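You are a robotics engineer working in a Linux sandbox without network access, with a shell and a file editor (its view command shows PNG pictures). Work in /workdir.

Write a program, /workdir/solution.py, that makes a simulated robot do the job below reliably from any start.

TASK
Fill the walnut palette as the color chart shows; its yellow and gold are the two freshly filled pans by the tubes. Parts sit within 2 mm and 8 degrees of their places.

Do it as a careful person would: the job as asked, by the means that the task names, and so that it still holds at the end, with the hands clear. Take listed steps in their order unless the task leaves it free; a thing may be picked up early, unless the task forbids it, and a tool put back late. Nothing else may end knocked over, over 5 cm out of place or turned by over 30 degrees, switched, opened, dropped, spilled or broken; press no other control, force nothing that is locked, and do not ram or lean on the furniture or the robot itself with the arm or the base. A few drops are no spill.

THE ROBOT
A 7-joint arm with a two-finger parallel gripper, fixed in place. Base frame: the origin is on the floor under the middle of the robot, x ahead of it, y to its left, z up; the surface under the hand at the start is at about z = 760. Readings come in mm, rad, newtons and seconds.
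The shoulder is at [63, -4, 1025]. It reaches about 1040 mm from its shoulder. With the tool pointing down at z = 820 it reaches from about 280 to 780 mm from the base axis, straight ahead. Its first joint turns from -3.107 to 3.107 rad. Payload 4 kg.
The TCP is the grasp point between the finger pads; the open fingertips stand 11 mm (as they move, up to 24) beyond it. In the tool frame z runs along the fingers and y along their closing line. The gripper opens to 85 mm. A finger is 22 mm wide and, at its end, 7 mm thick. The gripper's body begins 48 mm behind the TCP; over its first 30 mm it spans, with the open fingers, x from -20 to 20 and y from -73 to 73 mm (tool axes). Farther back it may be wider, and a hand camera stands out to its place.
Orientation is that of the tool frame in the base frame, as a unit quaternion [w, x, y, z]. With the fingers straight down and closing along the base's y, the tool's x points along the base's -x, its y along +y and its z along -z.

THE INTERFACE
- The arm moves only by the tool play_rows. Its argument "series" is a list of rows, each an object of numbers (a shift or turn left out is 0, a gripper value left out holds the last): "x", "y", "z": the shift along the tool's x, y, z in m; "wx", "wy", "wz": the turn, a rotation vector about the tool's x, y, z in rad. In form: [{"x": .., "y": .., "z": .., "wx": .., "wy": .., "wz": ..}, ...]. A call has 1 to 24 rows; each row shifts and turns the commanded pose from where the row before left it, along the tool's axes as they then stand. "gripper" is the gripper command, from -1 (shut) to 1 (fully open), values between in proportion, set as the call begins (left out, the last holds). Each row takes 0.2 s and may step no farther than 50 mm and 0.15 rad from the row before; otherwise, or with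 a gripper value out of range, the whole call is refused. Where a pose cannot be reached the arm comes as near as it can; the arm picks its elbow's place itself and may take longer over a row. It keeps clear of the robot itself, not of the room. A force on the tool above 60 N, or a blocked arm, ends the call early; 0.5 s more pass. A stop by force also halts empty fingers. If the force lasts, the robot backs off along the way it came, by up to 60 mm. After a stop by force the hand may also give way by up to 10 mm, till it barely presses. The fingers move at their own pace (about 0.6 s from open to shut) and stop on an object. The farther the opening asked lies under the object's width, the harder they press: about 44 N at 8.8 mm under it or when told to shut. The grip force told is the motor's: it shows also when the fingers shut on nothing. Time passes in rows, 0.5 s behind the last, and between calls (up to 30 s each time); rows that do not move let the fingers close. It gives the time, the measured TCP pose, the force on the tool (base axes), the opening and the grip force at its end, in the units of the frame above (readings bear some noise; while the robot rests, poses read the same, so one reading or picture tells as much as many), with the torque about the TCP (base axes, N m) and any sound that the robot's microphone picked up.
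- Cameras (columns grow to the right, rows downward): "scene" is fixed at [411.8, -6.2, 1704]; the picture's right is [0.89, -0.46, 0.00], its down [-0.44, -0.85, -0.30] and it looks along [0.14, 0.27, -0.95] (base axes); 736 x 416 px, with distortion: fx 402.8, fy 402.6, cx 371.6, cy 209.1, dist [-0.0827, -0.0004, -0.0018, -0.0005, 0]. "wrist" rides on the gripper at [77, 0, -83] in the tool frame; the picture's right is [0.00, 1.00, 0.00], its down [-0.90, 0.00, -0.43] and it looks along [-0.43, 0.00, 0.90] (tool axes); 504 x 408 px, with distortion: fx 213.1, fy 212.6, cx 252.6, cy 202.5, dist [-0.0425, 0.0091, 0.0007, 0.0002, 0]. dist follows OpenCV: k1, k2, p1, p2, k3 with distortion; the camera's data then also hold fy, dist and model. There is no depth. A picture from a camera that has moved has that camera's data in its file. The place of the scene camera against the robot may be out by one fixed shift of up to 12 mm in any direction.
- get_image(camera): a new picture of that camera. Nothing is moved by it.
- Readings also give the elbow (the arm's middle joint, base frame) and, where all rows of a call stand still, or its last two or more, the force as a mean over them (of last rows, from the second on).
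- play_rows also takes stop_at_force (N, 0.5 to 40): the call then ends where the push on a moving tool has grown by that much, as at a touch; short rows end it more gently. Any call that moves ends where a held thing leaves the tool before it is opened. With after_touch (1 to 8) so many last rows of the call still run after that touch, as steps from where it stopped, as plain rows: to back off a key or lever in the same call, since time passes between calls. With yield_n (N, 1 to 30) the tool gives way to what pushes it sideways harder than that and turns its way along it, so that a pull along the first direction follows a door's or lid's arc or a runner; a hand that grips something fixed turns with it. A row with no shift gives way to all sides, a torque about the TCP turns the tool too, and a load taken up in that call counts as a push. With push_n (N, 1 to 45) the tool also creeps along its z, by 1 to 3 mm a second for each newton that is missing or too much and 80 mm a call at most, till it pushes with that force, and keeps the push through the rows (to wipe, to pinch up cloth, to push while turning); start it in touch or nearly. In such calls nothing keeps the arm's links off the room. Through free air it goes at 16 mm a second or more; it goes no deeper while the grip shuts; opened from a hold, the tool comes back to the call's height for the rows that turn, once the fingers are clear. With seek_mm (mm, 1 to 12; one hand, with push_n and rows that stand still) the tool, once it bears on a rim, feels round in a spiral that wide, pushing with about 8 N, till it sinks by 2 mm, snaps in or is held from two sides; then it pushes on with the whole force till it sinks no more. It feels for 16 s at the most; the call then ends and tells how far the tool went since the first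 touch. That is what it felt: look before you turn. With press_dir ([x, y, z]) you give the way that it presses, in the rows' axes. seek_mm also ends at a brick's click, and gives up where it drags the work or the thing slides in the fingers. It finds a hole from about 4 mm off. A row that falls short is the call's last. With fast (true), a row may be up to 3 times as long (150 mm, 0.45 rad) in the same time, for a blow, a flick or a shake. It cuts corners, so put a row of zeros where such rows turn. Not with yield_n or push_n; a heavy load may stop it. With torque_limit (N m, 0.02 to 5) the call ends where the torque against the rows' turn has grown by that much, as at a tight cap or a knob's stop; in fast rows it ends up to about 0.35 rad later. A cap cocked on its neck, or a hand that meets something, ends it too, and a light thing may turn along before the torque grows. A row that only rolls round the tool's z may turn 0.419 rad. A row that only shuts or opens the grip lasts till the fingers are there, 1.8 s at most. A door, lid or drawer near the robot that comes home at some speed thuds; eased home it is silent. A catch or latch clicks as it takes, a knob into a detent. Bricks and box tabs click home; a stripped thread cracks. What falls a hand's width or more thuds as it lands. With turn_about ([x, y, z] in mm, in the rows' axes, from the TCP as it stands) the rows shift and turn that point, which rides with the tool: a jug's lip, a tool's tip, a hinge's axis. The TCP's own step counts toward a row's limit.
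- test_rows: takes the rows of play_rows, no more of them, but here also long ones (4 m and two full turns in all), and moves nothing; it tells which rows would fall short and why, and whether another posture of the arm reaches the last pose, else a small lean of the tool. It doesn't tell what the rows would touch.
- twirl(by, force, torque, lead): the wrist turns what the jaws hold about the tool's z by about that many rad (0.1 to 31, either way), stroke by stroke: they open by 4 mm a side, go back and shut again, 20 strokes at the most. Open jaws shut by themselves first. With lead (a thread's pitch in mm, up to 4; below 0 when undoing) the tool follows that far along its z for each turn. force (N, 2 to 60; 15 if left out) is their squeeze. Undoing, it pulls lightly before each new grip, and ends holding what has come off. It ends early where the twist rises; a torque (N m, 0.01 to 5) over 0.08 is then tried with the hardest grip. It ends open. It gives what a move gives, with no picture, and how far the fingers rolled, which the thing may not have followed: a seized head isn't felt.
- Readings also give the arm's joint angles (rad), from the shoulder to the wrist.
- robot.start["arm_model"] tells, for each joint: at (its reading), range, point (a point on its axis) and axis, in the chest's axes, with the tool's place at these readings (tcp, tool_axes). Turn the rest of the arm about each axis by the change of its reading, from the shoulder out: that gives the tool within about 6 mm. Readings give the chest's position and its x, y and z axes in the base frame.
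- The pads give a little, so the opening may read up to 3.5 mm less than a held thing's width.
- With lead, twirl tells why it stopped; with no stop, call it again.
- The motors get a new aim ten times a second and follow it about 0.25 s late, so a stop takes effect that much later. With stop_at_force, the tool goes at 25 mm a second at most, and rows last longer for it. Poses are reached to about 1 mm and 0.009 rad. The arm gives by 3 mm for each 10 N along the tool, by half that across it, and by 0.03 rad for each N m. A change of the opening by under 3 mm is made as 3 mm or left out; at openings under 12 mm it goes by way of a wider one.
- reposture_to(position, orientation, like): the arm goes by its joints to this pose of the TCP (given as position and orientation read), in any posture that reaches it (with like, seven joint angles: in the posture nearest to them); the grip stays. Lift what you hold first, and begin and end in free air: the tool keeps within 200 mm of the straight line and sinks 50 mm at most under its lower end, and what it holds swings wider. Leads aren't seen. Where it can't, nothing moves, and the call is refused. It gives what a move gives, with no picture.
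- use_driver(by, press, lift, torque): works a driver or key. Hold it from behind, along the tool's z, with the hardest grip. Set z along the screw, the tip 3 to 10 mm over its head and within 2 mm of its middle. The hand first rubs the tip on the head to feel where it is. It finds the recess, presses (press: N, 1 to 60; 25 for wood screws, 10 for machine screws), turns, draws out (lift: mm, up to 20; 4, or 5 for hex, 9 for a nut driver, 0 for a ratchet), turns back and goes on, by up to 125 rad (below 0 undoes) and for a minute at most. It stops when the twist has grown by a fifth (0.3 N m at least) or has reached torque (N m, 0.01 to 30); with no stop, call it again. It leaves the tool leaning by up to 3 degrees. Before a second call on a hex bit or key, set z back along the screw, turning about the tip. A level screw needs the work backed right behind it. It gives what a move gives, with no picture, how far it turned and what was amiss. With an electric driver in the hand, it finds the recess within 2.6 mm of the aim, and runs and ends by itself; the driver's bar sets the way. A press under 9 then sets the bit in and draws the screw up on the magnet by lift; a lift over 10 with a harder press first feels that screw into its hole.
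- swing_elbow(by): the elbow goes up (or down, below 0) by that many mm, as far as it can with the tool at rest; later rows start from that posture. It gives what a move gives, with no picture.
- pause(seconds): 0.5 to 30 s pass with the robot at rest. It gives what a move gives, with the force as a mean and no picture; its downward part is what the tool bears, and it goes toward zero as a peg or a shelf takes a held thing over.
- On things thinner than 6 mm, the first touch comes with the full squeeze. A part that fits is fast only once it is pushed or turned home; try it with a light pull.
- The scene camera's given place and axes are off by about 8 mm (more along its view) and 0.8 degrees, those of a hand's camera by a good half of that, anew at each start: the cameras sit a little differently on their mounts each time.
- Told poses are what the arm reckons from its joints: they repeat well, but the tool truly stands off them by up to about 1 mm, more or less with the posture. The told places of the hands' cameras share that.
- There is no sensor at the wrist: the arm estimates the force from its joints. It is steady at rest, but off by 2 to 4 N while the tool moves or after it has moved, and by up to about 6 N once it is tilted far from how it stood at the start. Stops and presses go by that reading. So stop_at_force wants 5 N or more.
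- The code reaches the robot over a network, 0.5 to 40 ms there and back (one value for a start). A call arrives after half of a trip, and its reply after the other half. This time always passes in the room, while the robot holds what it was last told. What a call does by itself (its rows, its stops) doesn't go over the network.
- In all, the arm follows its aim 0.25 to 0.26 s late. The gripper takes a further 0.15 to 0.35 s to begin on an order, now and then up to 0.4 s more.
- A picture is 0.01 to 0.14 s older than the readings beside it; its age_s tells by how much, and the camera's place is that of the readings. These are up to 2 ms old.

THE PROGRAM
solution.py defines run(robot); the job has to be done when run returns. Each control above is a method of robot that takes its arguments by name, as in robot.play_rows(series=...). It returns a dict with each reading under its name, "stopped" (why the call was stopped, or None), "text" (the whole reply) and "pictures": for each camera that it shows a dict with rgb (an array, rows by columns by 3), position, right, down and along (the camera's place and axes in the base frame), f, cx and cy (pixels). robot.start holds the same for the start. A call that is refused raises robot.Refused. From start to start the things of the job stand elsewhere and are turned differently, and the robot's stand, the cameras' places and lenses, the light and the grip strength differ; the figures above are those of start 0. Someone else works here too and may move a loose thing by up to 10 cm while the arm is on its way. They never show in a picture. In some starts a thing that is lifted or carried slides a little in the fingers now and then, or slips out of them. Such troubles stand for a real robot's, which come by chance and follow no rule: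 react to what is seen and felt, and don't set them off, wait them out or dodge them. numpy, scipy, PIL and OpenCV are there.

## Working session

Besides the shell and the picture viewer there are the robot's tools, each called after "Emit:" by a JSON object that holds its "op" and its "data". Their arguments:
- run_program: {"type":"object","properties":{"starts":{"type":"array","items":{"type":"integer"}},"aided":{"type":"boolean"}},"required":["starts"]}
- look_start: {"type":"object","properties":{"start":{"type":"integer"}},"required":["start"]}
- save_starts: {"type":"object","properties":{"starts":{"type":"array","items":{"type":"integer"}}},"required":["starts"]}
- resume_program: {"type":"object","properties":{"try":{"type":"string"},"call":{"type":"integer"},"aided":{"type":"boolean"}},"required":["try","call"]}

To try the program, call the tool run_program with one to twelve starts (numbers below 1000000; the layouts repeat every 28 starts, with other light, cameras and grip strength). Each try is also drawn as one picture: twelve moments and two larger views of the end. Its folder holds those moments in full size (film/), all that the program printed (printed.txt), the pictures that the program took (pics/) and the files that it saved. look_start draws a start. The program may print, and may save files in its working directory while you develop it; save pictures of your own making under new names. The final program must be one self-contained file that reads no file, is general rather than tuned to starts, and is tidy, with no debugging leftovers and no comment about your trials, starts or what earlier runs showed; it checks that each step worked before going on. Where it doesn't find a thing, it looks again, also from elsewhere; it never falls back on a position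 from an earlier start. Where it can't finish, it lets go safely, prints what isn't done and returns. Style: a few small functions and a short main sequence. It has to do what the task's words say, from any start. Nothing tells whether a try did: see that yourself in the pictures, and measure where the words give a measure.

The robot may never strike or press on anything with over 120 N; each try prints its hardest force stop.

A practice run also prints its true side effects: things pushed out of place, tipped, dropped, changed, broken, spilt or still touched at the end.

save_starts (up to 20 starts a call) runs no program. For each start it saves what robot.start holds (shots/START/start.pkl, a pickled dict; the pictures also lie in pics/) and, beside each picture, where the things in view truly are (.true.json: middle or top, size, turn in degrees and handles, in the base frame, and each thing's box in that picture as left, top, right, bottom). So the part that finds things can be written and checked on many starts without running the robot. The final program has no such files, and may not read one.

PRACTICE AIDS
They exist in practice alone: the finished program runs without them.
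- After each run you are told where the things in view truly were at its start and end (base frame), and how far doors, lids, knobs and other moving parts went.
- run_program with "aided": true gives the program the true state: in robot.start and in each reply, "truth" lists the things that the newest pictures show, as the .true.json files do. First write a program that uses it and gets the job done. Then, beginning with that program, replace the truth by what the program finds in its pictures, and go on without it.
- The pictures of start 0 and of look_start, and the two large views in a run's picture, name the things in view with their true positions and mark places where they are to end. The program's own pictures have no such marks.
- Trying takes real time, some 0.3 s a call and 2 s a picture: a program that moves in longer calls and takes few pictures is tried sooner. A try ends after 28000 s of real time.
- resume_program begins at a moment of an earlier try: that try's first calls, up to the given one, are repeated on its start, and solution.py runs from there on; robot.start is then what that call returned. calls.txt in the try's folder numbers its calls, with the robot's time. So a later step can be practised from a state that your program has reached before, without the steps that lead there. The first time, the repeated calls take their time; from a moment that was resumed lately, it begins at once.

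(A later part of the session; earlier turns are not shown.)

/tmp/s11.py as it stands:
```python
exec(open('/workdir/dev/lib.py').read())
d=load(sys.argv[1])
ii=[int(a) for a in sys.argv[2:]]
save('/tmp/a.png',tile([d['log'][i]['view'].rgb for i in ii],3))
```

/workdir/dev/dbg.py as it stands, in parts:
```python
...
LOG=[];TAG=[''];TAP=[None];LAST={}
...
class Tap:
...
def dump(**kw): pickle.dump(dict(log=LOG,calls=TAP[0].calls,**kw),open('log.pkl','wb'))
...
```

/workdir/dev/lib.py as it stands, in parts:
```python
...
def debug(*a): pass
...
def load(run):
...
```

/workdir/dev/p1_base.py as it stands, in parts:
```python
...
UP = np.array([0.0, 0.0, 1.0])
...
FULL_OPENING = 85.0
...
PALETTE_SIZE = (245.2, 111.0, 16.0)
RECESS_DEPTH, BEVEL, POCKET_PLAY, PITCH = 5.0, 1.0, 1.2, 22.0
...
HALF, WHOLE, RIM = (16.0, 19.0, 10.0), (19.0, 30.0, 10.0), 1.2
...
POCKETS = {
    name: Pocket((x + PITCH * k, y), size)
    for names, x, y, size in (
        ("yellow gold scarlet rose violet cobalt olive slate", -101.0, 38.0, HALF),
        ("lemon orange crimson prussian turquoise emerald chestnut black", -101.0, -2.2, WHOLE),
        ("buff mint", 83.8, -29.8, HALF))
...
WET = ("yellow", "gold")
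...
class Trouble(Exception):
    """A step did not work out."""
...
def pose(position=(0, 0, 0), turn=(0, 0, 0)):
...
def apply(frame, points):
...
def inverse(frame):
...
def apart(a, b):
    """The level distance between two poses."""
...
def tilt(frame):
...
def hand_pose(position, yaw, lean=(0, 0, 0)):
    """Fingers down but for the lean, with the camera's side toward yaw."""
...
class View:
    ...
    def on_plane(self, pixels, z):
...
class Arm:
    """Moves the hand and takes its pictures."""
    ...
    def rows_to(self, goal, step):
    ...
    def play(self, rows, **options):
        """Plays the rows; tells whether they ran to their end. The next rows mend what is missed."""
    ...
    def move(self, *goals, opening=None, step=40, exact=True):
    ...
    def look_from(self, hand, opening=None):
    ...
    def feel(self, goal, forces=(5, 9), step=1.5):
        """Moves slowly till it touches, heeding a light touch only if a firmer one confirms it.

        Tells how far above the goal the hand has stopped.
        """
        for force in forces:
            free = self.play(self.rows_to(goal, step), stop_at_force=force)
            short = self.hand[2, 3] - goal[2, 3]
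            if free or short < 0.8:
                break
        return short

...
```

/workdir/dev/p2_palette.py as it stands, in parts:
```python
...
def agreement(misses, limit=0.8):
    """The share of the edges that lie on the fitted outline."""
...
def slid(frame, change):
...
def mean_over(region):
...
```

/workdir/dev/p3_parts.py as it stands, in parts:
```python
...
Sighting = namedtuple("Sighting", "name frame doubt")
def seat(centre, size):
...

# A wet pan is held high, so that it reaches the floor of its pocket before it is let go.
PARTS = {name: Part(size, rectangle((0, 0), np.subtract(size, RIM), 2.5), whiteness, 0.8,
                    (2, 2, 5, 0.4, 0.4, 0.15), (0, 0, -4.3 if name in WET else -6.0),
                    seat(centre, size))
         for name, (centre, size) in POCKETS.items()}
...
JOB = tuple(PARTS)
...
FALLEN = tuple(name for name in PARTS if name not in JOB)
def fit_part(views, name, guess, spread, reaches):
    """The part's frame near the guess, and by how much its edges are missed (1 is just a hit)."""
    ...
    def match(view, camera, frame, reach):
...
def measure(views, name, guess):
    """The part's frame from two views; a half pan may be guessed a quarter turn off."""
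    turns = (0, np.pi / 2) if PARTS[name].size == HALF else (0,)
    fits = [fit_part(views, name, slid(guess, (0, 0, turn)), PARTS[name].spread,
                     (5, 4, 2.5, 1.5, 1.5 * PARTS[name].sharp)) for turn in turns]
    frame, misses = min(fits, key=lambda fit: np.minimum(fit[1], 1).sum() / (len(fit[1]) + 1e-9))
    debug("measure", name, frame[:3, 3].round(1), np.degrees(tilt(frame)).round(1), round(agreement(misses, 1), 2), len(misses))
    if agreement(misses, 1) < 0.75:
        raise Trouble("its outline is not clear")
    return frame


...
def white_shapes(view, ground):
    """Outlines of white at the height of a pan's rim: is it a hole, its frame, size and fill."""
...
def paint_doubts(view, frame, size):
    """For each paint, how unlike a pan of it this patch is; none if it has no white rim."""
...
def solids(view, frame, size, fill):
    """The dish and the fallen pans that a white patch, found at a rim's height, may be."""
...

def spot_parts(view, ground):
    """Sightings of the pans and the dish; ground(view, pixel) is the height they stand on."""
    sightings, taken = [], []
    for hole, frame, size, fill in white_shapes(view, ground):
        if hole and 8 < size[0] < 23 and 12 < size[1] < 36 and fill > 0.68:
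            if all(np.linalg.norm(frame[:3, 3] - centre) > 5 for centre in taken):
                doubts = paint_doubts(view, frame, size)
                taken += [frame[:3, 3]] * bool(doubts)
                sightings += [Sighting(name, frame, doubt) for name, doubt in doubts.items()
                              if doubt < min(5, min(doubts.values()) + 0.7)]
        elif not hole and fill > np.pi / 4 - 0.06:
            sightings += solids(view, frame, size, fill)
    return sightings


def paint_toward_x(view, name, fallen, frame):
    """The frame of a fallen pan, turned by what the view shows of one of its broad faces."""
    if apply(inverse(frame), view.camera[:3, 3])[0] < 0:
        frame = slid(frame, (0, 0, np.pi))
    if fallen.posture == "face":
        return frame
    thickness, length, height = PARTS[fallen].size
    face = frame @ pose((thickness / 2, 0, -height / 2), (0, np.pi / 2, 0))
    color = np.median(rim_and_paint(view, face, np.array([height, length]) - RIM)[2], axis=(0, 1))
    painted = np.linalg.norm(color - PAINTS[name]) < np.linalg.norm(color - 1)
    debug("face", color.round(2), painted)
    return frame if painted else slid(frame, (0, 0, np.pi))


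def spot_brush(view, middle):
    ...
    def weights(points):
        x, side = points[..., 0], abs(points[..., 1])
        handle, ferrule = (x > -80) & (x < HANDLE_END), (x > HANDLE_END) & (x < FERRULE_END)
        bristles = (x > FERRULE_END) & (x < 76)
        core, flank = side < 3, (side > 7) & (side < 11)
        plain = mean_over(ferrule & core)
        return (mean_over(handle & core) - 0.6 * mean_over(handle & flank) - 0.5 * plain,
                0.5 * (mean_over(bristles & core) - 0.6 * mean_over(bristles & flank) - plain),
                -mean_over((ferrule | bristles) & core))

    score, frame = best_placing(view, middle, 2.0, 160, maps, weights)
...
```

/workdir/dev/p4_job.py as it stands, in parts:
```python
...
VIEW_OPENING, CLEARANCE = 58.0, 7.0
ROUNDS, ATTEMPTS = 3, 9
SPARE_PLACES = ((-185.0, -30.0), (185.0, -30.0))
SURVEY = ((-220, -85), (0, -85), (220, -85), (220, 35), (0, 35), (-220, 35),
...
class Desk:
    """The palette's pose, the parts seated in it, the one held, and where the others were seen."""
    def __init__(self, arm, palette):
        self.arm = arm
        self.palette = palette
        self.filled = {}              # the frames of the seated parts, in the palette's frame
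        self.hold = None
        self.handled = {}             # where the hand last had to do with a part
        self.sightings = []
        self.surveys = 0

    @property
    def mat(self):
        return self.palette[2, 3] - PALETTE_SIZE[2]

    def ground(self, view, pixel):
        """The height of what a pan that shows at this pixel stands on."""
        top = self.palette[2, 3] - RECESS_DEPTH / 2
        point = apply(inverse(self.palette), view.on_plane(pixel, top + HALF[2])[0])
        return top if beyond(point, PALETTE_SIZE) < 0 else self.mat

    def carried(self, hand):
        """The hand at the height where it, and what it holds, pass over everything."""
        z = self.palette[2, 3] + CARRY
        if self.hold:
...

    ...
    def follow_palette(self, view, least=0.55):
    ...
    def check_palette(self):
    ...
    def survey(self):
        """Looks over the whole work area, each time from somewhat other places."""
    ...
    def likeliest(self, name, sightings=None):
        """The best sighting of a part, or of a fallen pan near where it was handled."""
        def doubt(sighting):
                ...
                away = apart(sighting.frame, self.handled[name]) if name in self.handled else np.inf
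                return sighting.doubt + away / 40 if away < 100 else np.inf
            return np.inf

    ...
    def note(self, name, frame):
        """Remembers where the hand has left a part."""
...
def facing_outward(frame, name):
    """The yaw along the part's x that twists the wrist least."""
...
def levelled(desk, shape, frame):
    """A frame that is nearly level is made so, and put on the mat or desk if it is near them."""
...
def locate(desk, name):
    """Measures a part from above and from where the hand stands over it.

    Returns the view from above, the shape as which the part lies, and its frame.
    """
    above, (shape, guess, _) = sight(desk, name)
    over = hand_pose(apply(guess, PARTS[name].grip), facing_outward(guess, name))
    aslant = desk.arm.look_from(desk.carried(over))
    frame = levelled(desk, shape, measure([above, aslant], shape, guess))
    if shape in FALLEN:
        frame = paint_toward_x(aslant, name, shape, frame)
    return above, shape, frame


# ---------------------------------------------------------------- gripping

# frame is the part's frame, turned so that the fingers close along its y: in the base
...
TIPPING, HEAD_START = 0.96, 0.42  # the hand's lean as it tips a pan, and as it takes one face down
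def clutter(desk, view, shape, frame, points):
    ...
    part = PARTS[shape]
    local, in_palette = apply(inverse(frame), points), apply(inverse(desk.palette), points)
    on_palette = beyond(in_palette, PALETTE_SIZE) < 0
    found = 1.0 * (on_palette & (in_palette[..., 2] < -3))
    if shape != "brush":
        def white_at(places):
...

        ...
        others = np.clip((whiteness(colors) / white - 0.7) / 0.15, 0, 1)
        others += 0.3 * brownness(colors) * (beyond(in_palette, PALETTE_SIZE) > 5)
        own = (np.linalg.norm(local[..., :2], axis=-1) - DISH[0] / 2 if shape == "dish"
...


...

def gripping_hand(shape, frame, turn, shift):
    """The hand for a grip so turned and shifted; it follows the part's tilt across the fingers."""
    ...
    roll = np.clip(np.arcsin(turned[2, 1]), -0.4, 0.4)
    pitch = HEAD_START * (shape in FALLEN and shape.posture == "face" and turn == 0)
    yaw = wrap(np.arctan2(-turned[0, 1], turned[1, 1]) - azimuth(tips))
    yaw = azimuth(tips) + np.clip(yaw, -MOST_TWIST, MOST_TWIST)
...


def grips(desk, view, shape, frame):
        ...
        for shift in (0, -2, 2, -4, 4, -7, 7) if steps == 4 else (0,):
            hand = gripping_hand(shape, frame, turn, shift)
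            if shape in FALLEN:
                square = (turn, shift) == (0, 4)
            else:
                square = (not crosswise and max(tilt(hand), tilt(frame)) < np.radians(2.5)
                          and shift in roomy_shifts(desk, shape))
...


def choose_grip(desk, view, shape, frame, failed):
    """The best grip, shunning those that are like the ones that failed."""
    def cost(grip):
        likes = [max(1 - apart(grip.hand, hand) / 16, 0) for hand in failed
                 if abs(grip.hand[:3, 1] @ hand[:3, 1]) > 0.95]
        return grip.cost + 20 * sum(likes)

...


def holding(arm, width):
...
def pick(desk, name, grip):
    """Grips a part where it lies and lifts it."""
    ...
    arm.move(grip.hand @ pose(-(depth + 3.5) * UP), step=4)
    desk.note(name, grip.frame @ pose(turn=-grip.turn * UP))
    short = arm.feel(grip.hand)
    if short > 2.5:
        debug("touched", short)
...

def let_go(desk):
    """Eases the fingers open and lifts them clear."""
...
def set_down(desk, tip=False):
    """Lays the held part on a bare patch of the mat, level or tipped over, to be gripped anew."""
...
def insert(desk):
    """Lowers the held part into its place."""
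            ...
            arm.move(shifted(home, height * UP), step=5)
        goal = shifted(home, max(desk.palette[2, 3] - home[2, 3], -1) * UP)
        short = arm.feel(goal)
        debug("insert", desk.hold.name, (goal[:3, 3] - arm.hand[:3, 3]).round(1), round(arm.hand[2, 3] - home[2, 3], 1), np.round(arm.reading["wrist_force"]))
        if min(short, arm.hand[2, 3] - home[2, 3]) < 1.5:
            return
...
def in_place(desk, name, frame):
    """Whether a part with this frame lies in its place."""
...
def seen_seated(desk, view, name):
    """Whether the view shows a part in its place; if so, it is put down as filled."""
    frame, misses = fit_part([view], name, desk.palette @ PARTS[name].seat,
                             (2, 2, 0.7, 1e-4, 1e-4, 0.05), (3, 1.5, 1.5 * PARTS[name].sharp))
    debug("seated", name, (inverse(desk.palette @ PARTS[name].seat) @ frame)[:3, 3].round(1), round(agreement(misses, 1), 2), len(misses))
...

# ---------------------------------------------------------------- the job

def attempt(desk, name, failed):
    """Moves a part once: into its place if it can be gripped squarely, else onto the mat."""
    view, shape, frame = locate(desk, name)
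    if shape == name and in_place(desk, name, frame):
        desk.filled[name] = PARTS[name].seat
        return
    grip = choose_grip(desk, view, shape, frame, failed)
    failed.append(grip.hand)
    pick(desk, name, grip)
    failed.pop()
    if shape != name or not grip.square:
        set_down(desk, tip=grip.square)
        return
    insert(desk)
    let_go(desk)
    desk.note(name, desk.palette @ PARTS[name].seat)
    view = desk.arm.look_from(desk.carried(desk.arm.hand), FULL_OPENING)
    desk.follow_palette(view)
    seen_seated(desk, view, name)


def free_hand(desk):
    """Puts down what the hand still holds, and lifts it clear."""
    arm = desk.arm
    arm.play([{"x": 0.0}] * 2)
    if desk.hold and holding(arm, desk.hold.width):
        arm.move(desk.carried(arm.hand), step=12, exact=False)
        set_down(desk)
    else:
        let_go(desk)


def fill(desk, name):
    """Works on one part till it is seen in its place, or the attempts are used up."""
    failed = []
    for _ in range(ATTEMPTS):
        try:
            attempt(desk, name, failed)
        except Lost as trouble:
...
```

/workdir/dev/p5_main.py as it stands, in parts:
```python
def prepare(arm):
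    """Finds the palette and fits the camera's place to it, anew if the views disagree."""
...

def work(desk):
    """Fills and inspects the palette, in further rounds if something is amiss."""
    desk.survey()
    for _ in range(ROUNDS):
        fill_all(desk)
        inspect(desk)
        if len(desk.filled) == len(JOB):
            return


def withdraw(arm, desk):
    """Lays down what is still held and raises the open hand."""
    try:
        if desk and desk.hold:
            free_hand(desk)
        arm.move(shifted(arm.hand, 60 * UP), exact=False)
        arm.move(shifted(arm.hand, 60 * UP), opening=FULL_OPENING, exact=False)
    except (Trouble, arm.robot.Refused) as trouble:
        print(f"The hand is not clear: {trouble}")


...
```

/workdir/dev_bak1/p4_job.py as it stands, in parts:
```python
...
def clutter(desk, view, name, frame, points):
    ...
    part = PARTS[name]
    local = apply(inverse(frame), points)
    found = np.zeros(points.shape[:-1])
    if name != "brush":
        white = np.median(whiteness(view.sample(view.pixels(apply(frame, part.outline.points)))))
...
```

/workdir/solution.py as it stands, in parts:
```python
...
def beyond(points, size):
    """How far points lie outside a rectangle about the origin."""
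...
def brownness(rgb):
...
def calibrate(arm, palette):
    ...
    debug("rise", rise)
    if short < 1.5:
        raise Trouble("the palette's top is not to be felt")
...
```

View /tmp/a.png

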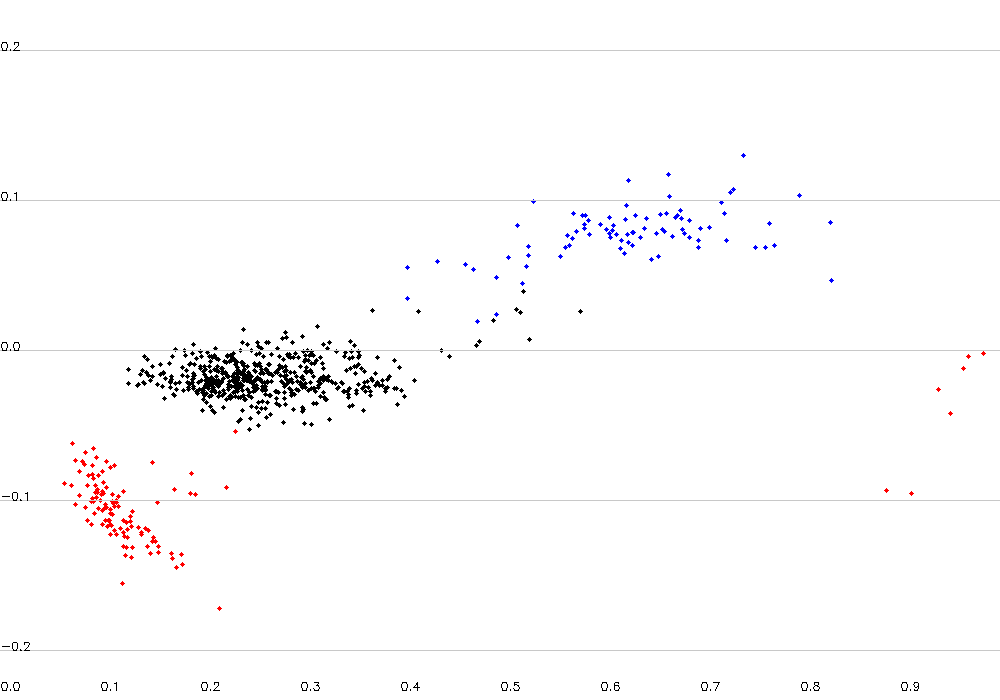

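```bash
cd /workdir; rm -rf dev_bak2; cp -r dev dev_bak2; cd dev; python3 - <<'E'
s=open('p3_parts.py').read()
old=s[s.index('def spot_parts(view, ground):'):s.index('def paint_toward_x')]
new='''def paint_sightings(patches):
    """The paints that the patches may be. One beside an empty pan may well be empty, too."""
    empties = [frame for frame, doubts in patches if min(doubts, key=doubts.get) == "empty"]
    for frame, doubts in patches:
        wary = 2 * any(0 < apart(frame, empty) < 45 for empty in empties)
        for name, doubt in doubts.items():
            if doubt < min(5 - wary, min(doubts.values()) + 0.7):
                yield Sighting(name, frame, doubt + wary)


def spot_parts(view, ground):
    """Sightings of the pans and the dish; ground(view, pixel) is the height they stand on."""
    sightings, patches = [], []
    for hole, frame, size, fill in white_shapes(view, ground):
        if hole and 8 < size[0] < 23 and 12 < size[1] < 36 and fill > 0.68:
            if all(apart(frame, other) > 5 for other, _ in patches):
                doubts = paint_doubts(view, frame, size)
                patches += [(frame, doubts)] if doubts else []
        elif not hole and fill > np.pi / 4 - 0.06:
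            sightings += solids(view, frame, size, fill)
    return sightings + list(paint_sightings(patches))


'''
s=s.replace(old,new)
s=s.replace('''                0.5 * (mean_over(bristles & core) - 0.6 * mean_over(bristles & flank) - plain),
''','''                0.5 * (mean_over(bristles & core) - 0.6 * mean_over(bristles & flank) - plain)
                - 0.3 * mean_over(handle & flank),
''')
open('p3_parts.py','w').write(s)
E
cat > /tmp/e4.py <<'E'
exec(open('/workdir/dev/lib.py').read())
cv2.setNumThreads(0)
from multiprocessing import Pool
def tkey(n): return 'yellow' if 'aryl' in n else 'gold' if 'quin' in n else n.split()[0]
def job(run):
    d=load(run); desk=Desk(None,d['palette']); out={}
    i0=next(i for i,l in enumerate(d['log']) if i>=6 and l['opening']>80 and d['log'][i-1]['n']<l['n']-4)
    idx=[(i,'survey') for i in range(i0,i0+9)]
    for line in open(f'/workdir/runs/{run}/debug.txt'):
        for n in ('slate','gold','yellow'):
            if f' sight {n}' in line: idx.append((int(line.split()[1][1:-1]),n))
    T={}
    for i,w in idx:
        l=d['log'][i]
        T.update({tkey(t['name']):np.array(t['centre']) for t in l['truth'] or [] if 'pan' in t['name']})
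        for s in spot_parts(l['view'],desk.ground):
            if s.name in ('slate','gold','yellow'):
                ok=s.name in T and np.linalg.norm(T[s.name][:2]-s.frame[:2,3])<16
                if not ok: out.setdefault('false '+s.name,[]).append(round(float(s.doubt),1))
                elif w=='survey': out[s.name]=min(out.get(s.name,9),round(float(s.doubt),1))
                elif w==s.name: out['near '+s.name]=max(out.get('near '+s.name,0),round(float(s.doubt),1))
    return run,out
if __name__=='__main__':
    runs=[r.split('/')[-2] for r in sorted(glob.glob('/workdir/runs/01[47]*/log.pkl'))]
    with Pool(2) as p:
        for run,o in p.map(job,runs): print(run,[o.get(k) for k in ('slate','near slate','gold','near gold','yellow','near yellow')],{k:v for k,v in o.items() if 'false' in k})
E
cd /tmp; OMP_NUM_THREADS=1 python3 e4.py
```

```text
014_start0 [0.8, 2.5, 1.5, 0.7, 1.4, 1.0] {}
014_start13 [0.9, 1.2, 1.0, 0.8, 1.3, 1.5] {}
014_start17 [0.6, 1.0, 1.3, 1.2, 0.8, 0.7] {}
014_start19 [1.7, 1.5, 2.1, 2.4, 1.6, 1.4] {}
014_start20 [0.7, 1.5, 0.8, 0.9, 0.9, 1.5] {}
014_start21 [2.2, 2.4, 0.9, 1.2, 0.6, 1.7] {}
014_start24 [0.7, 1.8, 0.7, 0.8, 0.8, 1.5] {}
014_start25 [1.1, 1.9, 0.7, 1.3, 1.0, 1.3] {}
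014_start26 [1.8, 0.9, 0.8, 1.1, 1.0, 1.3] {}
014_start29 [1.1, 2.3, 0.9, 1.0, 0.6, 1.2] {}
017_start0 [0.9, 2.0, 1.2, 0.8, 1.4, 1.2] {}
017_start25 [1.1, 2.4, 0.8, 1.0, 1.1, 1.5] {}
017_start28 [0.9, 2.4, 0.8, 0.8, 0.4, 1.4] {}
017_start30 [0.9, 2.9, 2.8, 3.2, 1.3, 2.2] {}
017_start31 [4.6, 2.7, 1.6, 1.2, 3.3, 3.3] {}
017_start32 [0.7, 2.6, 1.1, 0.8, 0.9, 2.1] {}
017_start33 [1.6, 1.6, 0.9, 1.2, 1.1, 2.0] {}
017_start34 [0.7, 1.2, 3.0, 3.0, 3.1, 2.6] {}
017_start35 [1.1, 1.7, 1.2, 1.7, 1.1, 2.6] {}
017_start36 [1.5, 3.5, 2.7, 2.8, 1.0, 1.6] {}
017_start37 [1.1, 3.1, 1.5, 2.5, 1.1, 1.2] {}
017_start38 [0.8, 1.2, 2.8, 3.0, 1.1, 1.1] {}
```

```bash
cat > /tmp/e5.py <<'E'
exec(open('/workdir/dev/lib.py').read())
import re
cv2.setNumThreads(0)
from multiprocessing import Pool
def tkey(n): return 'yellow' if 'aryl' in n else 'gold' if 'quin' in n else n.split()[0]
def job(run):
    d=load(run); desk=Desk(None,d['palette']); out=[]
    for line in open(f'/workdir/runs/{run}/debug.txt'):
        m=re.match(r'\[(\d+) p(\d+)\] measure (\w+) \[(.*?)\] (\S+) (\S+)',line)
        if not m or m[3] not in POCKETS: continue
        i=int(m[2]);name=m[3]
        tr=[t for l in d['log'][i-1:i+1] for t in l['truth'] or [] if tkey(t['name'])==name]
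        if not tr or (tr[-1]['tilt']<4 and float(m[6])>0.95): continue
        views=[d['log'][k]['view'] for k in (i-1,i)]
        s=desk.likeliest(name,spot_parts(views[0],desk.ground))
        if s is None or s.name!=name: continue
        out.append((run,i,name,views,s.frame,tr[-1]))
    return out
if __name__=='__main__':
    runs=[r.split('/')[-2] for r in sorted(glob.glob('/workdir/runs/01[0147]*/log.pkl'))]
    R=[]
    for r in runs:
        try: R+=job(r)
        except Exception as e: print(r,e)
    pickle.dump(R,open('/tmp/e5.pkl','wb')); print(len(R))
E
cd /tmp; OMP_NUM_THREADS=1 python3 e5.py; cat > /tmp/e6.py <<'E'
exec(open('/workdir/dev/lib.py').read())
R=pickle.load(open('/tmp/e5.pkl','rb'))
def sc(f): return np.minimum(f[1],1).mean()
for run,i,name,views,guess,t in R:
    turns = (0, np.pi / 2) if PARTS[name].size == HALF else (0,)
    def fits(tilts): return [fit_part(views,name,slid(guess,(0,0,turn))@pose(turn=tl),PARTS[name].spread,(5,4,2.5,1.5,1.2)) for turn in turns for tl in tilts]
    a=min(fits([(0,0,0)]),key=sc); b=min(fits([(.5,0,0),(-.5,0,0),(0,.5,0),(0,-.5,0)]),key=sc)
    def show(f): return f"t{np.degrees(tilt(f[0])):.0f} e{np.linalg.norm(apply(f[0],(0,0,-5))-t['centre']):.1f} a{agreement(f[1],1):.2f} s{sc(f):.2f}"
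    if np.linalg.norm(a[0][:3,3]-b[0][:3,3])>0.7 or np.linalg.norm(apply(a[0],(0,0,-5))-t['centre'])>2.5 or agreement(a[1],1)<.96: print(run,i,name,t['tilt'],'|',show(a),'|',show(b))
E
OMP_NUM_THREADS=1 python3 e6.py
```

```text
55
014_start20 53 violet 17 | t11 e1.5 a0.90 s0.33 | t11 e1.5 a0.90 s0.32
014_start20 64 yellow 0 | t3 e1.5 a0.90 s0.41 | t3 e1.5 a0.90 s0.40
014_start21 17 rose 0 | t5 e0.8 a0.90 s0.36 | t4 e0.8 a0.94 s0.35
014_start21 46 violet 25 | t22 e0.9 a0.88 s0.39 | t22 e0.9 a0.88 s0.38
014_start21 53 slate 24 | t21 e0.7 a0.94 s0.30 | t21 e0.7 a0.94 s0.31
014_start26 70 lemon 17 | t14 e1.2 a0.96 s0.25 | t14 e1.2 a0.96 s0.24
014_start26 133 yellow 0 | t1 e1.4 a0.92 s0.31 | t1 e1.4 a0.92 s0.30
017_start28 111 yellow 0 | t4 e1.0 a0.94 s0.40 | t38 e5.4 a0.90 s0.26
017_start28 120 yellow 0 | t1 e1.2 a0.81 s0.59 | t11 e8.3 a0.75 s0.57
017_start31 44 violet 28 | t22 e0.7 a0.92 s0.39 | t22 e0.7 a0.92 s0.37
017_start33 84 prussian 19 | t20 e3.0 a1.00 s0.25 | t21 e3.0 a1.00 s0.23
017_start34 119 yellow 0 | t1 e1.9 a0.92 s0.44 | t24 e6.1 a0.77 s0.44
017_start35 34 scarlet 27 | t23 e1.5 a0.96 s0.40 | t23 e1.6 a0.96 s0.41
017_start35 63 gold 0 | t1 e1.7 a0.90 s0.42 | t2 e1.8 a0.92 s0.42
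017_start35 219 yellow 45 | t44 e2.3 a0.83 s0.50 | t44 e2.3 a0.83 s0.50
```

```bash
cd /workdir/dev; python3 - <<'E'
def rep(s,a,b):
    assert s.count(a)==1,(s.count(a),a)
    return s.replace(a,b)
s=open('p1_base.py').read()
s=rep(s,'''            free = self.play(self.rows_to(goal, step), stop_at_force=force)
            short = self.hand[2, 3] - goal[2, 3]
            if free or short < 0.8:
''','''            self.play(self.rows_to(goal, step), stop_at_force=force)
            short = self.hand[2, 3] - goal[2, 3]
            if short < 0.8:
''')
open('p1_base.py','w').write(s)

s=open('p3_parts.py').read()
s=rep(s,"# A wet pan is held high, so that it reaches the floor of its pocket before it is let go.",
 "# A wet pan is held high, so that it goes down to its pocket's floor with no jolt to the palette.")
s=rep(s,'"""The part\'s frame from two views;','"""The part\'s frame from several views;')
open('p3_parts.py','w').write(s)

s=open('p4_job.py').read()
s=rep(s,"ROUNDS, ATTEMPTS = 3, 9\n","ATTEMPTS, IN_A_ROW = 16, 4        # moves that one part gets, in all and before it has to wait\n")
s=rep(s,'''        self.surveys = 0

''','''        self.surveys = 0
        self.attempts = dict.fromkeys(JOB, 0)
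        self.inspected = True         # nothing was touched since the palette was last inspected

''')
s=rep(s,'''    def ground(self, view, pixel):
        """The height of what a pan that shows at this pixel stands on."""
        top = self.palette[2, 3] - RECESS_DEPTH / 2
        point = apply(inverse(self.palette), view.on_plane(pixel, top + HALF[2])[0])
        return top if beyond(point, PALETTE_SIZE) < 0 else self.mat
''','''    @property
    def to_do(self):
        return [name for name in JOB if name not in self.filled and self.attempts[name] < ATTEMPTS]

    def on_palette(self, points, margin=0):
        return beyond(apply(inverse(self.palette), points), PALETTE_SIZE) < margin

    def ground(self, view, pixel):
        """The height of what a pan that shows at this pixel stands on."""
        top = self.palette[2, 3] - RECESS_DEPTH / 2
        return top if self.on_palette(view.on_plane(pixel, top + HALF[2])[0]) else self.mat
''')
s=rep(s,"if away < 100 else","if away < 200 else")
s=rep(s,'''    """Measures a part from above and from where the hand stands over it.

''','''    """Measures a part from above and from where the hand stands over it, the brush also from aside.

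''')
s=rep(s,'''    over = hand_pose(apply(guess, PARTS[name].grip), facing_outward(guess, name))
    aslant = desk.arm.look_from(desk.carried(over))
    frame = levelled(desk, shape, measure([above, aslant], shape, guess))
    if shape in FALLEN:
        frame = paint_toward_x(aslant, name, shape, frame)
''','''    views = [above]
    if name == "brush":
        inward = np.sign(apply(inverse(above.hand), desk.palette[:3, 3])[1])
        views.append(desk.arm.look_from(above.hand @ pose((0, 70 * inward, 0))))
    over = hand_pose(apply(guess, PARTS[name].grip), facing_outward(guess, name))
    views.append(desk.arm.look_from(desk.carried(over)))
    frame = levelled(desk, shape, measure(views, shape, guess))
    if shape in FALLEN:
        frame = paint_toward_x(views[-1], name, shape, frame)
''')
s=rep(s,'''    local, in_palette = apply(inverse(frame), points), apply(inverse(desk.palette), points)
    on_palette = beyond(in_palette, PALETTE_SIZE) < 0
    found = 1.0 * (on_palette & (in_palette[..., 2] < -3))
''','''    local = apply(inverse(frame), points)
    found = 1.0 * (desk.on_palette(points) & (points[..., 2] < desk.palette[2, 3] - 3))
''')
s=rep(s,"brownness(colors) * (beyond(in_palette, PALETTE_SIZE) > 5)","brownness(colors) * ~desk.on_palette(points, 5)")
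s=rep(s,'''def gripping_hand(shape, frame, turn, shift):''','''def gripping_hand(shape, frame, turn, shift, pitch):''')
s=rep(s,'''    pitch = HEAD_START * (shape in FALLEN and shape.posture == "face" and turn == 0)
''','')
s=rep(s,'''            hand = gripping_hand(shape, frame, turn, shift)
            if shape in FALLEN:
                square = (turn, shift) == (0, 4)
            else:
''','''            if shape in FALLEN:
                square = (turn, shift) == (0, 4) and not desk.on_palette(frame[:3, 3], 10)
                hand = gripping_hand(shape, frame, turn, shift,
                                     HEAD_START * (square and shape.posture == "face"))
            else:
                hand = gripping_hand(shape, frame, turn, shift, 0)
''')
s=rep(s,'''    desk.note(name, grip.frame @ pose(turn=-grip.turn * UP))
''','''    desk.note(name, grip.frame @ pose(turn=-grip.turn * UP))
    desk.inspected = False
''')
s=rep(s,"max(desk.palette[2, 3] - home[2, 3], -1) * UP)","max(desk.palette[2, 3] - home[2, 3], 0.9) * UP)")
s=rep(s,"if min(short, arm.hand[2, 3] - home[2, 3]) < 1.5:","if short < 1.5:")
s=rep(s,"(2, 2, 0.7, 1e-4, 1e-4, 0.05), (3,","(2, 2, 1e-3, 1e-4, 1e-4, 0.05), (3,")
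i=s.index('# ---------------------------------------------------------------- the job')
s=s[:i]+'''# ---------------------------------------------------------------- the job

def next_part(desk):
    """First what lies about on the palette, last the wet pans, which a jolt would upset.

    Of the rest, half pans come first, beginning with those on the spare places. The others
    follow in the chart's order, so that no whole pan has to go between two others.
    """
    def rank(name):
        sighting, spare = desk.likeliest(name), np.inf
        if sighting is not None and PARTS[name].size == HALF:
            spare = min(apart(sighting.frame, desk.palette @ pose((*place, 0)))
                        for place in SPARE_PLACES)
        astray = sighting is not None and desk.on_palette(sighting.frame[:3, 3])
        return not astray, name in WET, desk.attempts[name] // IN_A_ROW, spare

    return min(desk.to_do, key=rank)


def attempt(desk, name):
    """Moves a part once: into its place if it can be gripped squarely, else onto the mat."""
    view, shape, frame = locate(desk, name)
    if shape == name and in_place(desk, name, frame):
        desk.filled[name] = PARTS[name].seat
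        return
    grip = choose_grip(desk, view, shape, frame)
    desk.failed_grips.append(grip.hand)
    pick(desk, name, grip)
    desk.failed_grips.pop()
    if shape != name or not grip.square:
        set_down(desk, tip=grip.square)
        return
    insert(desk)
    let_go(desk)
    desk.note(name, desk.palette @ PARTS[name].seat)
    view = desk.arm.look_from(desk.carried(desk.arm.hand), FULL_OPENING)
    desk.follow_palette(view)
    if not seen_seated(desk, view, name):
        raise Trouble("it is not seen in its place")


def free_hand(desk):
    """Puts down what the hand still holds, and lifts it clear."""
    arm = desk.arm
    arm.play([{"x": 0.0}] * 2)
    if desk.hold and holding(arm, desk.hold.width):
        arm.move(desk.carried(arm.hand), step=12, exact=False)
        set_down(desk)
    else:
        let_go(desk)


def inspect(desk):
    """Looks along the palette and strikes off the parts that are not seen in their places."""
    desk.check_palette()
    unchecked = list(desk.filled)
    for u in (-110, -45, 20, 85):
        view = desk.arm.look_from(desk.over(u, 50, 130), FULL_OPENING)
        desk.follow_palette(view, 0)
        unchecked = [name for name in unchecked
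                     if abs(u - PARTS[name].seat[0, 3]) > 66 or not seen_seated(desk, view, name)]
    for name in unchecked:
        del desk.filled[name]
        desk.note(name, desk.palette @ PARTS[name].seat)
    desk.inspected = True


def recover(desk):
    """Frees the hand, also if the part slips on the way, and sees what the mishap has done."""
    try:
        free_hand(desk)
    except Trouble:
        free_hand(desk)
    inspect(desk)


'''
s=rep(s,'''def choose_grip(desk, view, shape, frame, failed):''','''def choose_grip(desk, view, shape, frame):''')
s=rep(s,"for hand in failed\n","for hand in desk.failed_grips\n")
s=rep(s,'''        self.attempts = dict.fromkeys(JOB, 0)
''','''        self.attempts = dict.fromkeys(JOB, 0)
        self.failed_grips = []
''')
open('p4_job.py','w').write(s)

s=open('p5_main.py').read()
old=s[s.index('def work(desk):'):s.index('def withdraw')]
s=s.replace(old,'''def work(desk):
    """Moves one part after another, till an inspection leaves nothing to do."""
    desk.survey()
    while desk.to_do:
        name = next_part(desk)
        desk.attempts[name] += 1
        try:
            attempt(desk, name)
        except Lost as trouble:
            print(f"{name}: {trouble}")
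            desk.attempts[name] += IN_A_ROW
        except Trouble as trouble:
            print(f"{name}: {trouble}")
            debug("TROUBLE", name, trouble)
            recover(desk)
        if not desk.to_do and not desk.inspected:
            inspect(desk)


''')
open('p5_main.py','w').write(s)
E
cat > t_brush.py <<'E'
def run(robot):
    robot = Tap(robot)
    arm = Arm(robot); desk = prepare(arm)
    desk.survey()
    global measure
    m0 = measure
    def measure(views, name, guess):
        try: m0([views[0], views[-1]], name, guess)
        except Trouble: pass
        return m0(views, name, guess)
    for k in range(3):
        try:
            view, shape, frame = locate(desk, 'brush')
            debug('truth', [t for l in LOG[-3:] for t in l['truth'] or [] if tkey(t['name']) == 'brush' or 'brush' in t['name']][-1:])
            grip = choose_grip(desk, view, shape, frame)
            pick(desk, 'brush', grip)
            if k < 2: set_down(desk)
            else:
                insert(desk); let_go(desk)
                view = desk.arm.look_from(desk.carried(desk.arm.hand), FULL_OPENING)
                seen_seated(desk, view, 'brush')
        except Trouble as t:
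            debug('TROUBLE', t); recover(desk)
    try: locate(desk, 'brush')
    except Trouble as t: debug('TROUBLE', t)
    dump(mount=arm.mount, palette=desk.palette)
E
cat p[0-9]_*.py dbg.py t_brush.py > ../solution.py; python3 -c "import ast;ast.parse(open('../solution.py').read())"
```

```text
(no output)
```

Emit:
{"op": "run_program", "data": {"starts": [37,36,0,33], "aided": true}}

```text
start 37: the program ran to its end; ended at 179 s after 134 calls; force stops 0; side effects: none; picture: runs/023_start37/film.png
truly, at the start (base frame, mm): arylide yellow deep half pan middle [455.0, 385.0, 765.0], turned 49.0 degrees; quinacridone gold half pan middle [354.0, 504.0, 765.0], turned 115.0 degrees; scarlet half pan middle [515.0, 218.0, 771.0], turned 46.0 degrees; rose half pan middle [211.0, 431.0, 771.0], turned 42.0 degrees; violet half pan middle [605.0, 165.0, 771.0], turned -171.0 degrees; cobalt half pan middle [423.0, 126.0, 771.0], turned 43.0 degrees; olive half pan middle [272.0, 522.0, 768.0], turned -33.0 degrees; slate half pan middle [200.0, 333.0, 771.0], turned 17.0 degrees; lemon whole pan middle [508.0, 69.0, 771.0], turned -111.0 degrees; orange whole pan middle [241.0, 460.0, 771.0], turned -134.0 degrees; crimson whole pan middle [469.0, 173.0, 771.0], turned 48.0 degrees; prussian whole pan middle [140.0, 454.0, 771.0], turned -165.0 degrees; turquoise whole pan middle [455.0, 94.0, 771.0], turned 37.0 degrees; emerald whole pan middle [143.0, 359.0, 771.0], turned -41.0 degrees; chestnut whole pan middle [288.0, 444.0, 771.0], turned 36.0 degrees; black whole pan middle [501.0, 141.0, 771.0], turned 54.0 degrees
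truly, at the end (base frame, mm): arylide yellow deep half pan middle [455.0, 385.0, 765.0], turned 49.0 degrees; quinacridone gold half pan middle [354.0, 504.0, 765.0], turned 115.0 degrees; scarlet half pan middle [515.0, 218.0, 771.0], turned 46.0 degrees; rose half pan middle [211.0, 431.0, 771.0], turned 42.0 degrees; violet half pan middle [604.0, 165.0, 771.0], turned -171.0 degrees; cobalt half pan middle [423.0, 126.0, 771.0], turned 43.0 degrees; olive half pan middle [272.0, 522.0, 768.0], turned -33.0 degrees; slate half pan middle [200.0, 333.0, 771.0], turned 17.0 degrees; lemon whole pan middle [508.0, 69.0, 771.0], turned -111.0 degrees; orange whole pan middle [241.0, 460.0, 771.0], turned -134.0 degrees; crimson whole pan middle [469.0, 173.0, 771.0], turned 48.0 degrees; prussian whole pan middle [140.0, 454.0, 771.0], turned -165.0 degrees; turquoise whole pan middle [455.0, 94.0, 771.0], turned 37.0 degrees; emerald whole pan middle [143.0, 359.0, 771.0], turned -41.0 degrees; chestnut whole pan middle [288.0, 444.0, 771.0], turned 36.0 degrees; black whole pan middle [501.0, 141.0, 771.0], turned 54.0 degrees

start 36: the program ran to its end; ended at 158 s after 111 calls; force stops 0; side effects: none; picture: runs/023_start36/film.png
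truly, at the start (base frame, mm): arylide yellow deep half pan middle [583.0, 405.0, 765.0], turned 45.0 degrees; quinacridone gold half pan middle [548.0, 476.0, 765.0], turned -15.0 degrees; scarlet half pan middle [656.0, 218.0, 771.0], turned 46.0 degrees; rose half pan middle [353.0, 431.0, 771.0], turned 42.0 degrees; violet half pan middle [696.0, 150.0, 771.0], turned -46.0 degrees; cobalt half pan middle [502.0, 108.0, 768.0], turned 157.0 degrees; olive half pan middle [366.0, 508.0, 771.0], turned 54.0 degrees; slate half pan middle [305.0, 320.0, 771.0], turned 68.0 degrees; lemon whole pan middle [684.0, 66.0, 769.0], turned -121.0 degrees; orange whole pan middle [398.0, 476.0, 771.0], turned 42.0 degrees; crimson whole pan middle [607.0, 188.0, 771.0], turned -132.0 degrees; prussian whole pan middle [315.0, 492.0, 771.0], turned -14.0 degrees; turquoise whole pan middle [596.0, 94.0, 771.0], turned 37.0 degrees; emerald whole pan middle [255.0, 370.0, 771.0], turned -64.0 degrees; chestnut whole pan middle [430.0, 444.0, 771.0], turned 36.0 degrees; black whole pan middle [643.0, 141.0, 771.0], turned 54.0 degrees
truly, at the end (base frame, mm): arylide yellow deep half pan middle [583.0, 405.0, 765.0], turned 45.0 degrees; quinacridone gold half pan middle [548.0, 476.0, 765.0], turned -15.0 degrees; scarlet half pan middle [656.0, 218.0, 771.0], turned 46.0 degrees; rose half pan middle [353.0, 431.0, 771.0], turned 42.0 degrees; violet half pan middle [697.0, 150.0, 771.0], turned -46.0 degrees; cobalt half pan middle [502.0, 107.0, 768.0], turned 158.0 degrees; olive half pan middle [366.0, 508.0, 771.0], turned 54.0 degrees; lemon whole pan middle [684.0, 66.0, 769.0], turned -121.0 degrees; orange whole pan middle [398.0, 476.0, 771.0], turned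 42.0 degrees; crimson whole pan middle [607.0, 188.0, 771.0], turned -132.0 degrees; prussian whole pan middle [315.0, 492.0, 771.0], turned -14.0 degrees; turquoise whole pan middle [596.0, 94.0, 771.0], turned 37.0 degrees; emerald whole pan middle [255.0, 370.0, 771.0], turned -64.0 degrees; chestnut whole pan middle [430.0, 444.0, 771.0], turned 36.0 degrees; black whole pan middle [643.0, 141.0, 771.0], turned 54.0 degrees; buff half pan middle [398.0, 404.0, 771.0], turned 115.0 degrees

start 0: the program ran to its end; ended at 150 s after 106 calls; force stops 0; side effects: none; picture: runs/023_start0/film.png
truly, at the start (base frame, mm): arylide yellow deep half pan middle [545.0, 505.0, 765.0], turned 105.0 degrees; quinacridone gold half pan middle [515.0, 466.0, 765.0], turned 61.0 degrees; scarlet half pan middle [700.0, 229.0, 769.0], turned -119.0 degrees; rose half pan middle [335.0, 410.0, 771.0], turned 125.0 degrees; violet half pan middle [742.0, 139.0, 771.0], turned 20.0 degrees; cobalt half pan middle [583.0, 141.0, 771.0], turned 5.0 degrees; olive half pan middle [360.0, 530.0, 771.0], turned 64.0 degrees; slate half pan middle [348.0, 323.0, 771.0], turned 146.0 degrees; lemon whole pan middle [689.0, 84.0, 771.0], turned -77.0 degrees; orange whole pan middle [398.0, 476.0, 771.0], turned 42.0 degrees; crimson whole pan middle [611.0, 173.0, 771.0], turned 48.0 degrees; prussian whole pan middle [307.0, 474.0, 771.0], turned 38.0 degrees; turquoise whole pan middle [596.0, 94.0, 771.0], turned 37.0 degrees; emerald whole pan middle [303.0, 352.0, 771.0], turned -37.0 degrees; chestnut whole pan middle [430.0, 444.0, 771.0], turned 36.0 degrees; black whole pan middle [643.0, 141.0, 771.0], turned 54.0 degrees
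truly, at the end (base frame, mm): arylide yellow deep half pan middle [545.0, 505.0, 765.0], turned 105.0 degrees; quinacridone gold half pan middle [515.0, 466.0, 765.0], turned 61.0 degrees; scarlet half pan middle [700.0, 229.0, 769.0], turned -119.0 degrees; rose half pan middle [335.0, 410.0, 771.0], turned 125.0 degrees; violet half pan middle [742.0, 139.0, 771.0], turned 20.0 degrees; cobalt half pan middle [583.0, 141.0, 771.0], turned 5.0 degrees; slate half pan middle [348.0, 323.0, 771.0], turned 146.0 degrees; lemon whole pan middle [689.0, 84.0, 771.0], turned -77.0 degrees; orange whole pan middle [398.0, 476.0, 771.0], turned 42.0 degrees; crimson whole pan middle [611.0, 173.0, 771.0], turned 48.0 degrees; turquoise whole pan middle [596.0, 94.0, 771.0], turned 37.0 degrees; emerald whole pan middle [303.0, 352.0, 771.0], turned -37.0 degrees; chestnut whole pan middle [430.0, 444.0, 771.0], turned 36.0 degrees; black whole pan middle [643.0, 141.0, 771.0], turned 54.0 degrees; buff half pan middle [385.0, 399.0, 771.0], turned 51.0 degrees; mint half pan middle [688.0, 186.0, 771.0], turned 50.0 degrees

start 33: the program ran to its end; ended at 167 s after 120 calls; force stops 0; side effects: none; picture: runs/023_start33/film.png
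truly, at the start (base frame, mm): arylide yellow deep half pan middle [589.0, 452.0, 765.0], turned 13.0 degrees; quinacridone gold half pan middle [573.0, 397.0, 765.0], turned -107.0 degrees; scarlet half pan middle [752.0, 167.0, 771.0], turned -23.0 degrees; rose half pan middle [424.0, 360.0, 771.0], turned 42.0 degrees; violet half pan middle [800.0, 59.0, 771.0], turned -49.0 degrees; cobalt half pan middle [626.0, 42.0, 771.0], turned -144.0 degrees; olive half pan middle [437.0, 437.0, 771.0], turned 54.0 degrees; slate half pan middle [384.0, 268.0, 771.0], turned 116.0 degrees; lemon whole pan middle [745.0, 38.0, 771.0], turned 48.0 degrees; orange whole pan middle [469.0, 405.0, 771.0], turned 42.0 degrees; crimson whole pan middle [682.0, 102.0, 771.0], turned 48.0 degrees; prussian whole pan middle [370.0, 421.0, 769.0], turned 66.0 degrees; turquoise whole pan middle [667.0, 23.0, 771.0], turned 37.0 degrees; emerald whole pan middle [377.0, 313.0, 771.0], turned 51.0 degrees; chestnut whole pan middle [501.0, 373.0, 771.0], turned 36.0 degrees; black whole pan middle [713.0, 70.0, 771.0], turned 54.0 degrees
truly, at the end (base frame, mm): arylide yellow deep half pan middle [589.0, 452.0, 765.0], turned 13.0 degrees; quinacridone gold half pan middle [573.0, 397.0, 765.0], turned -107.0 degrees; scarlet half pan middle [752.0, 167.0, 771.0], turned -23.0 degrees; rose half pan middle [424.0, 360.0, 771.0], turned 42.0 degrees; violet half pan middle [800.0, 59.0, 771.0], turned -49.0 degrees; cobalt half pan middle [626.0, 42.0, 771.0], turned -144.0 degrees; olive half pan middle [437.0, 437.0, 771.0], turned 54.0 degrees; slate half pan middle [384.0, 268.0, 771.0], turned 116.0 degrees; lemon whole pan middle [745.0, 38.0, 771.0], turned 48.0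 degrees; orange whole pan middle [469.0, 405.0, 771.0], turned 42.0 degrees; crimson whole pan middle [682.0, 102.0, 771.0], turned 48.0 degrees; prussian whole pan middle [370.0, 421.0, 769.0], turned 66.0 degrees; turquoise whole pan middle [667.0, 23.0, 771.0], turned 37.0 degrees; emerald whole pan middle [377.0, 313.0, 771.0], turned 51.0 degrees; chestnut whole pan middle [501.0, 373.0, 771.0], turned 36.0 degrees; black whole pan middle [713.0, 70.0, 771.0], turned 54.0 degrees
```

```bash
cd /workdir/runs; for s in 37 36 0 33; do echo == $s; grep -E "measure|grip |TROUBLE|held|down|insert|seated|truth \[\{|MOVED|touched" 023_start$s/debug.txt | cut -c1-200; done
```

```text
== 37
[44 p18] measure brush [283.6 245.9 778.1] 2.5 0.98 60
[44 p18] measure brush [283.4 246.  781.8] 1.7 0.97 88
[44 p18] grip brush 3.1 [12.  0. -7.] True 3 0
[49 p18] held [-12.1  -0.2  -6.4] 8.7
[57 p20] down 0.7 [547.5 147.6 768.2] [0.3 0.8 0.  1.6 0.  0.8 0.5]
[66 p23] measure brush [543.5 143.1 776.7] 4.9 0.92 60
[66 p23] measure brush [541.9 141.8 776.7] 1.3 0.92 88
[66 p23] grip brush 3.1 [12.  0. -7.] True 1 0
[71 p23] held [-11.7  -0.1  -5.8] 7.6
[72 p23]   !! play_rows stopped in row 4: the held thing left the tool; the commanded pose is now the measured one
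[72 p23] TROUBLE a move fell short (stopped in row 4: the held thing left the tool; the commanded pose is now the measured one)
[92 p31] measure brush [542.4 146.9 787.5] 10.4 0.77 60
[92 p31] measure brush [541.2 145.3 793.1] 1.9 0.39 84
[92 p31] TROUBLE its outline is not clear
[134 p50] measure brush [569.7 224.  812.3] 27.2 0.43 58
[134 p50] measure brush [561.7 226.5 782.1] 5.1 0.42 84
[134 p50] TROUBLE its outline is not clear
== 36
[44 p18] measure brush [421.7 248.  782.1] 0.3 1.0 64
[44 p18] measure brush [421.7 248.  782.6] 0.0 0.98 92
[44 p18] grip brush 0.0 [-12.   0.  -7.] True 3 0
[49 p18] held [11.8  0.  -6.5] 8.8
[57 p20] down 6.7 [641.9 100.7 774.5] [-0.1  1.  -0.6  1.3  0.5  1.   0.3]
[66 p23] measure brush [650.3 108.7 780.8] 4.0 1.0 64
[66 p23] measure brush [650.2 108.7 780.9] 4.1 1.0 92
[66 p23] grip brush 0.0 [-12.   0.  -7.] False 13 0
[71 p23] held [11.5 -0.3 -7.7] 8.8
[79 p25] down 7.4 [369.8 375.8 774.8] [ 0.6  0.8 -0.5  1.6  0.5  0.9 -0.5]
[88 p28] measure brush [377.4 383.9 783.1] 5.5 1.0 64
[88 p28] measure brush [377.3 383.9 783.5] 5.7 0.99 92
[88 p28] grip brush 0.0 [-12.   0.  -7.] False 12 0
[93 p28] held [11.1  0.9 -8.4] 8.8
[100 p29] insert brush [-0.3 -0.4 -1.3] 4.5 [-1. -0.  7.]
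[105 p30] seated brush [-0.2 -0.2  0. ] 1.0 32
[111 p33] measure brush [478.6 293.  786.5] 0.0 1.0 64
[111 p33] measure brush [478.7 292.9 786.9] 0.2 1.0 92
== 0
[44 p18] measure brush [421.9 246.8 782.5] 0.1 0.95 64
[44 p18] measure brush [421.9 246.7 782.8] 0.2 0.91 92
[44 p18] grip brush 0.0 [-12.   0.  -7.] True 3 0
[49 p18] held [11.6  0.7 -6.6] 9.0
[55 p19] down 1.3 [351.9 453.6 768.9] [ 0.9  0.8 -0.2  1.5  0.2  0.9 -0.4]
[64 p22] measure brush [360.2 461.1 772.8] 2.9 0.91 64
[64 p22] measure brush [360.1 461.2 775.9] 0.1 0.88 92
[64 p22] grip brush 0.0 [-12.   0.  -7.] True 0 0
[69 p22] held [12.1 -0.1 -6.5] 9.0
[75 p23] down 0.8 [352.  453.9 768.4] [ 0.9  0.8 -0.2  1.5  0.2  0.9 -0.4]
[84 p26] measure brush [361.1 461.9 772.2] 2.2 0.95 64
[84 p26] measure brush [360.8 462.  775.5] 0.1 0.79 92
[84 p26] grip brush 0.0 [-12.  -0.  -7.] True 0 0
[89 p26] held [12.  -0.3 -6.9] 9.0
[95 p27] insert brush [ 0.2  0.  -0.5] 3.4 [-1.  1.  2.]
[100 p28] seated brush [-0.3 -0.2  0. ] 0.97 32
[106 p31] measure brush [479.2 291.1 787.2] 0.7 1.0 64
[106 p31] measure brush [479.2 291.1 787.4] 0.7 0.98 92
== 33
[57 p25] measure brush [494.  176.4 781.7] 0.0 1.0 64
[57 p25] measure brush [494.2 176.2 782.4] 0.3 0.98 92
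[57 p25] grip brush 0.0 [-12.   0.  -7.] True 2 0
[62 p25] held [11.6  0.3 -7.8] 8.7
[68 p26] down 6.9 [440.8 300.5 772.9] [ 0.6  0.7 -0.1  1.7  0.1  0.7  0.1]
[77 p29] measure brush [447.9 307.7 782.2] 5.6 0.92 64
[77 p29] measure brush [447.8 307.7 783.1] 6.0 0.91 92
[77 p29] grip brush 0.0 [-12.  -0.  -7.] False 12 0
[82 p29] held [11.1 -0.5 -8.1] 8.7
[88 p30] down 8.7 [438.8 297.4 775.5] [ 0.6  0.8 -0.1  1.6  0.1  0.9  0.1]
[97 p33] measure brush [446.6 305.3 785.9] 2.1 0.67 64
[97 p33] measure brush [446.5 305.4 782. ] 5.5 0.92 92
[97 p33] grip brush 0.0 [-12.  -0.  -7.] False 12 0
[102 p33] held [10.6 -0.6 -8.4] 8.7
[109 p34] insert brush [ 0.  -0.3 -1.4] 4.8 [ 0. -3.  6.]
[114 p35] seated brush [-1.1  0.   0. ] 1.0 32
[120 p38] measure brush [551.5 220.6 787.3] 0.4 1.0 64
[120 p38] measure brush [551.6 220.7 786.5] 0.1 1.0 92
```

```bash
cd /tmp; python3 s11.py 023_start37 16 17 18 21 22 23 29 30 31 48 49 50; sed -n '/held \[-11.7/,$p' /workdir/runs/023_start37/debug.txt | cut -c1-150 | head -50
```

```text
[71 p23] held [-11.7  -0.1  -5.8] 7.6
[72 p23]   !! play_rows stopped in row 4: the held thing left the tool; the commanded pose is now the measured one
[72 p23] TROUBLE a move fell short (stopped in row 4: the held thing left the tool; the commanded pose is now the measured one)
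[78 p24] follow [380.  308.6] -44.93 0.92
[80 p25] follow [380.4 308.3] -44.86 0.86
[82 p26] follow [380.1 308.8] -44.87 0.9
[84 p27] follow [380.1 308.6] -44.97 0.86
[86 p28] follow [379.9 308.4] -44.95 0.84
[88 p29] sight brush ('brush', 0.0, array([0., 0.]))
[92 p31] measure brush [542.4 146.9 787.5] 10.4 0.77 60
[92 p31] measure brush [541.2 145.3 793.1] 1.9 0.39 84
[92 p31] TROUBLE its outline is not clear
[98 p32] follow [379.9 308.7] -44.92 0.88
[100 p33] follow [380.7 308.4] -44.87 0.88
[102 p34] follow [380.2 308.5] -44.88 0.87
[104 p35] follow [380.2 308.3] -44.96 0.86
[106 p36] follow [380.  308.1] -45.01 0.86
[108 p37] follow [380.1 308.5] -44.92 0.9
[110 p38] brush 0.6887083 [127. 503. 777.] -26.92294769370789
[112 p39] brush 0.61663496 [315. 155. 777.] -53.922947693707904
[114 p40] brush 0.85630804 [ 602. -118.  777.] 153.0770523062921
[116 p41] brush 0.99291015 [562. 227. 777.] 153.0770523062921
[118 p42] brush 0.8151784 [361. 419. 777.] 156.07705230629213
[120 p43] brush 0.8972617 [ -6. 502. 777.] 153.0770523062921
[128 p47] brush 0.95846754 [532. 149. 777.] -134.92294769370793
[130 p48] sight brush ('brush', np.float32(1.0), array([0., 0.]))
[134 p50] measure brush [569.7 224.  812.3] 27.2 0.43 58
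[134 p50] measure brush [561.7 226.5 782.1] 5.1 0.42 84
[134 p50] TROUBLE its outline is not clear
```

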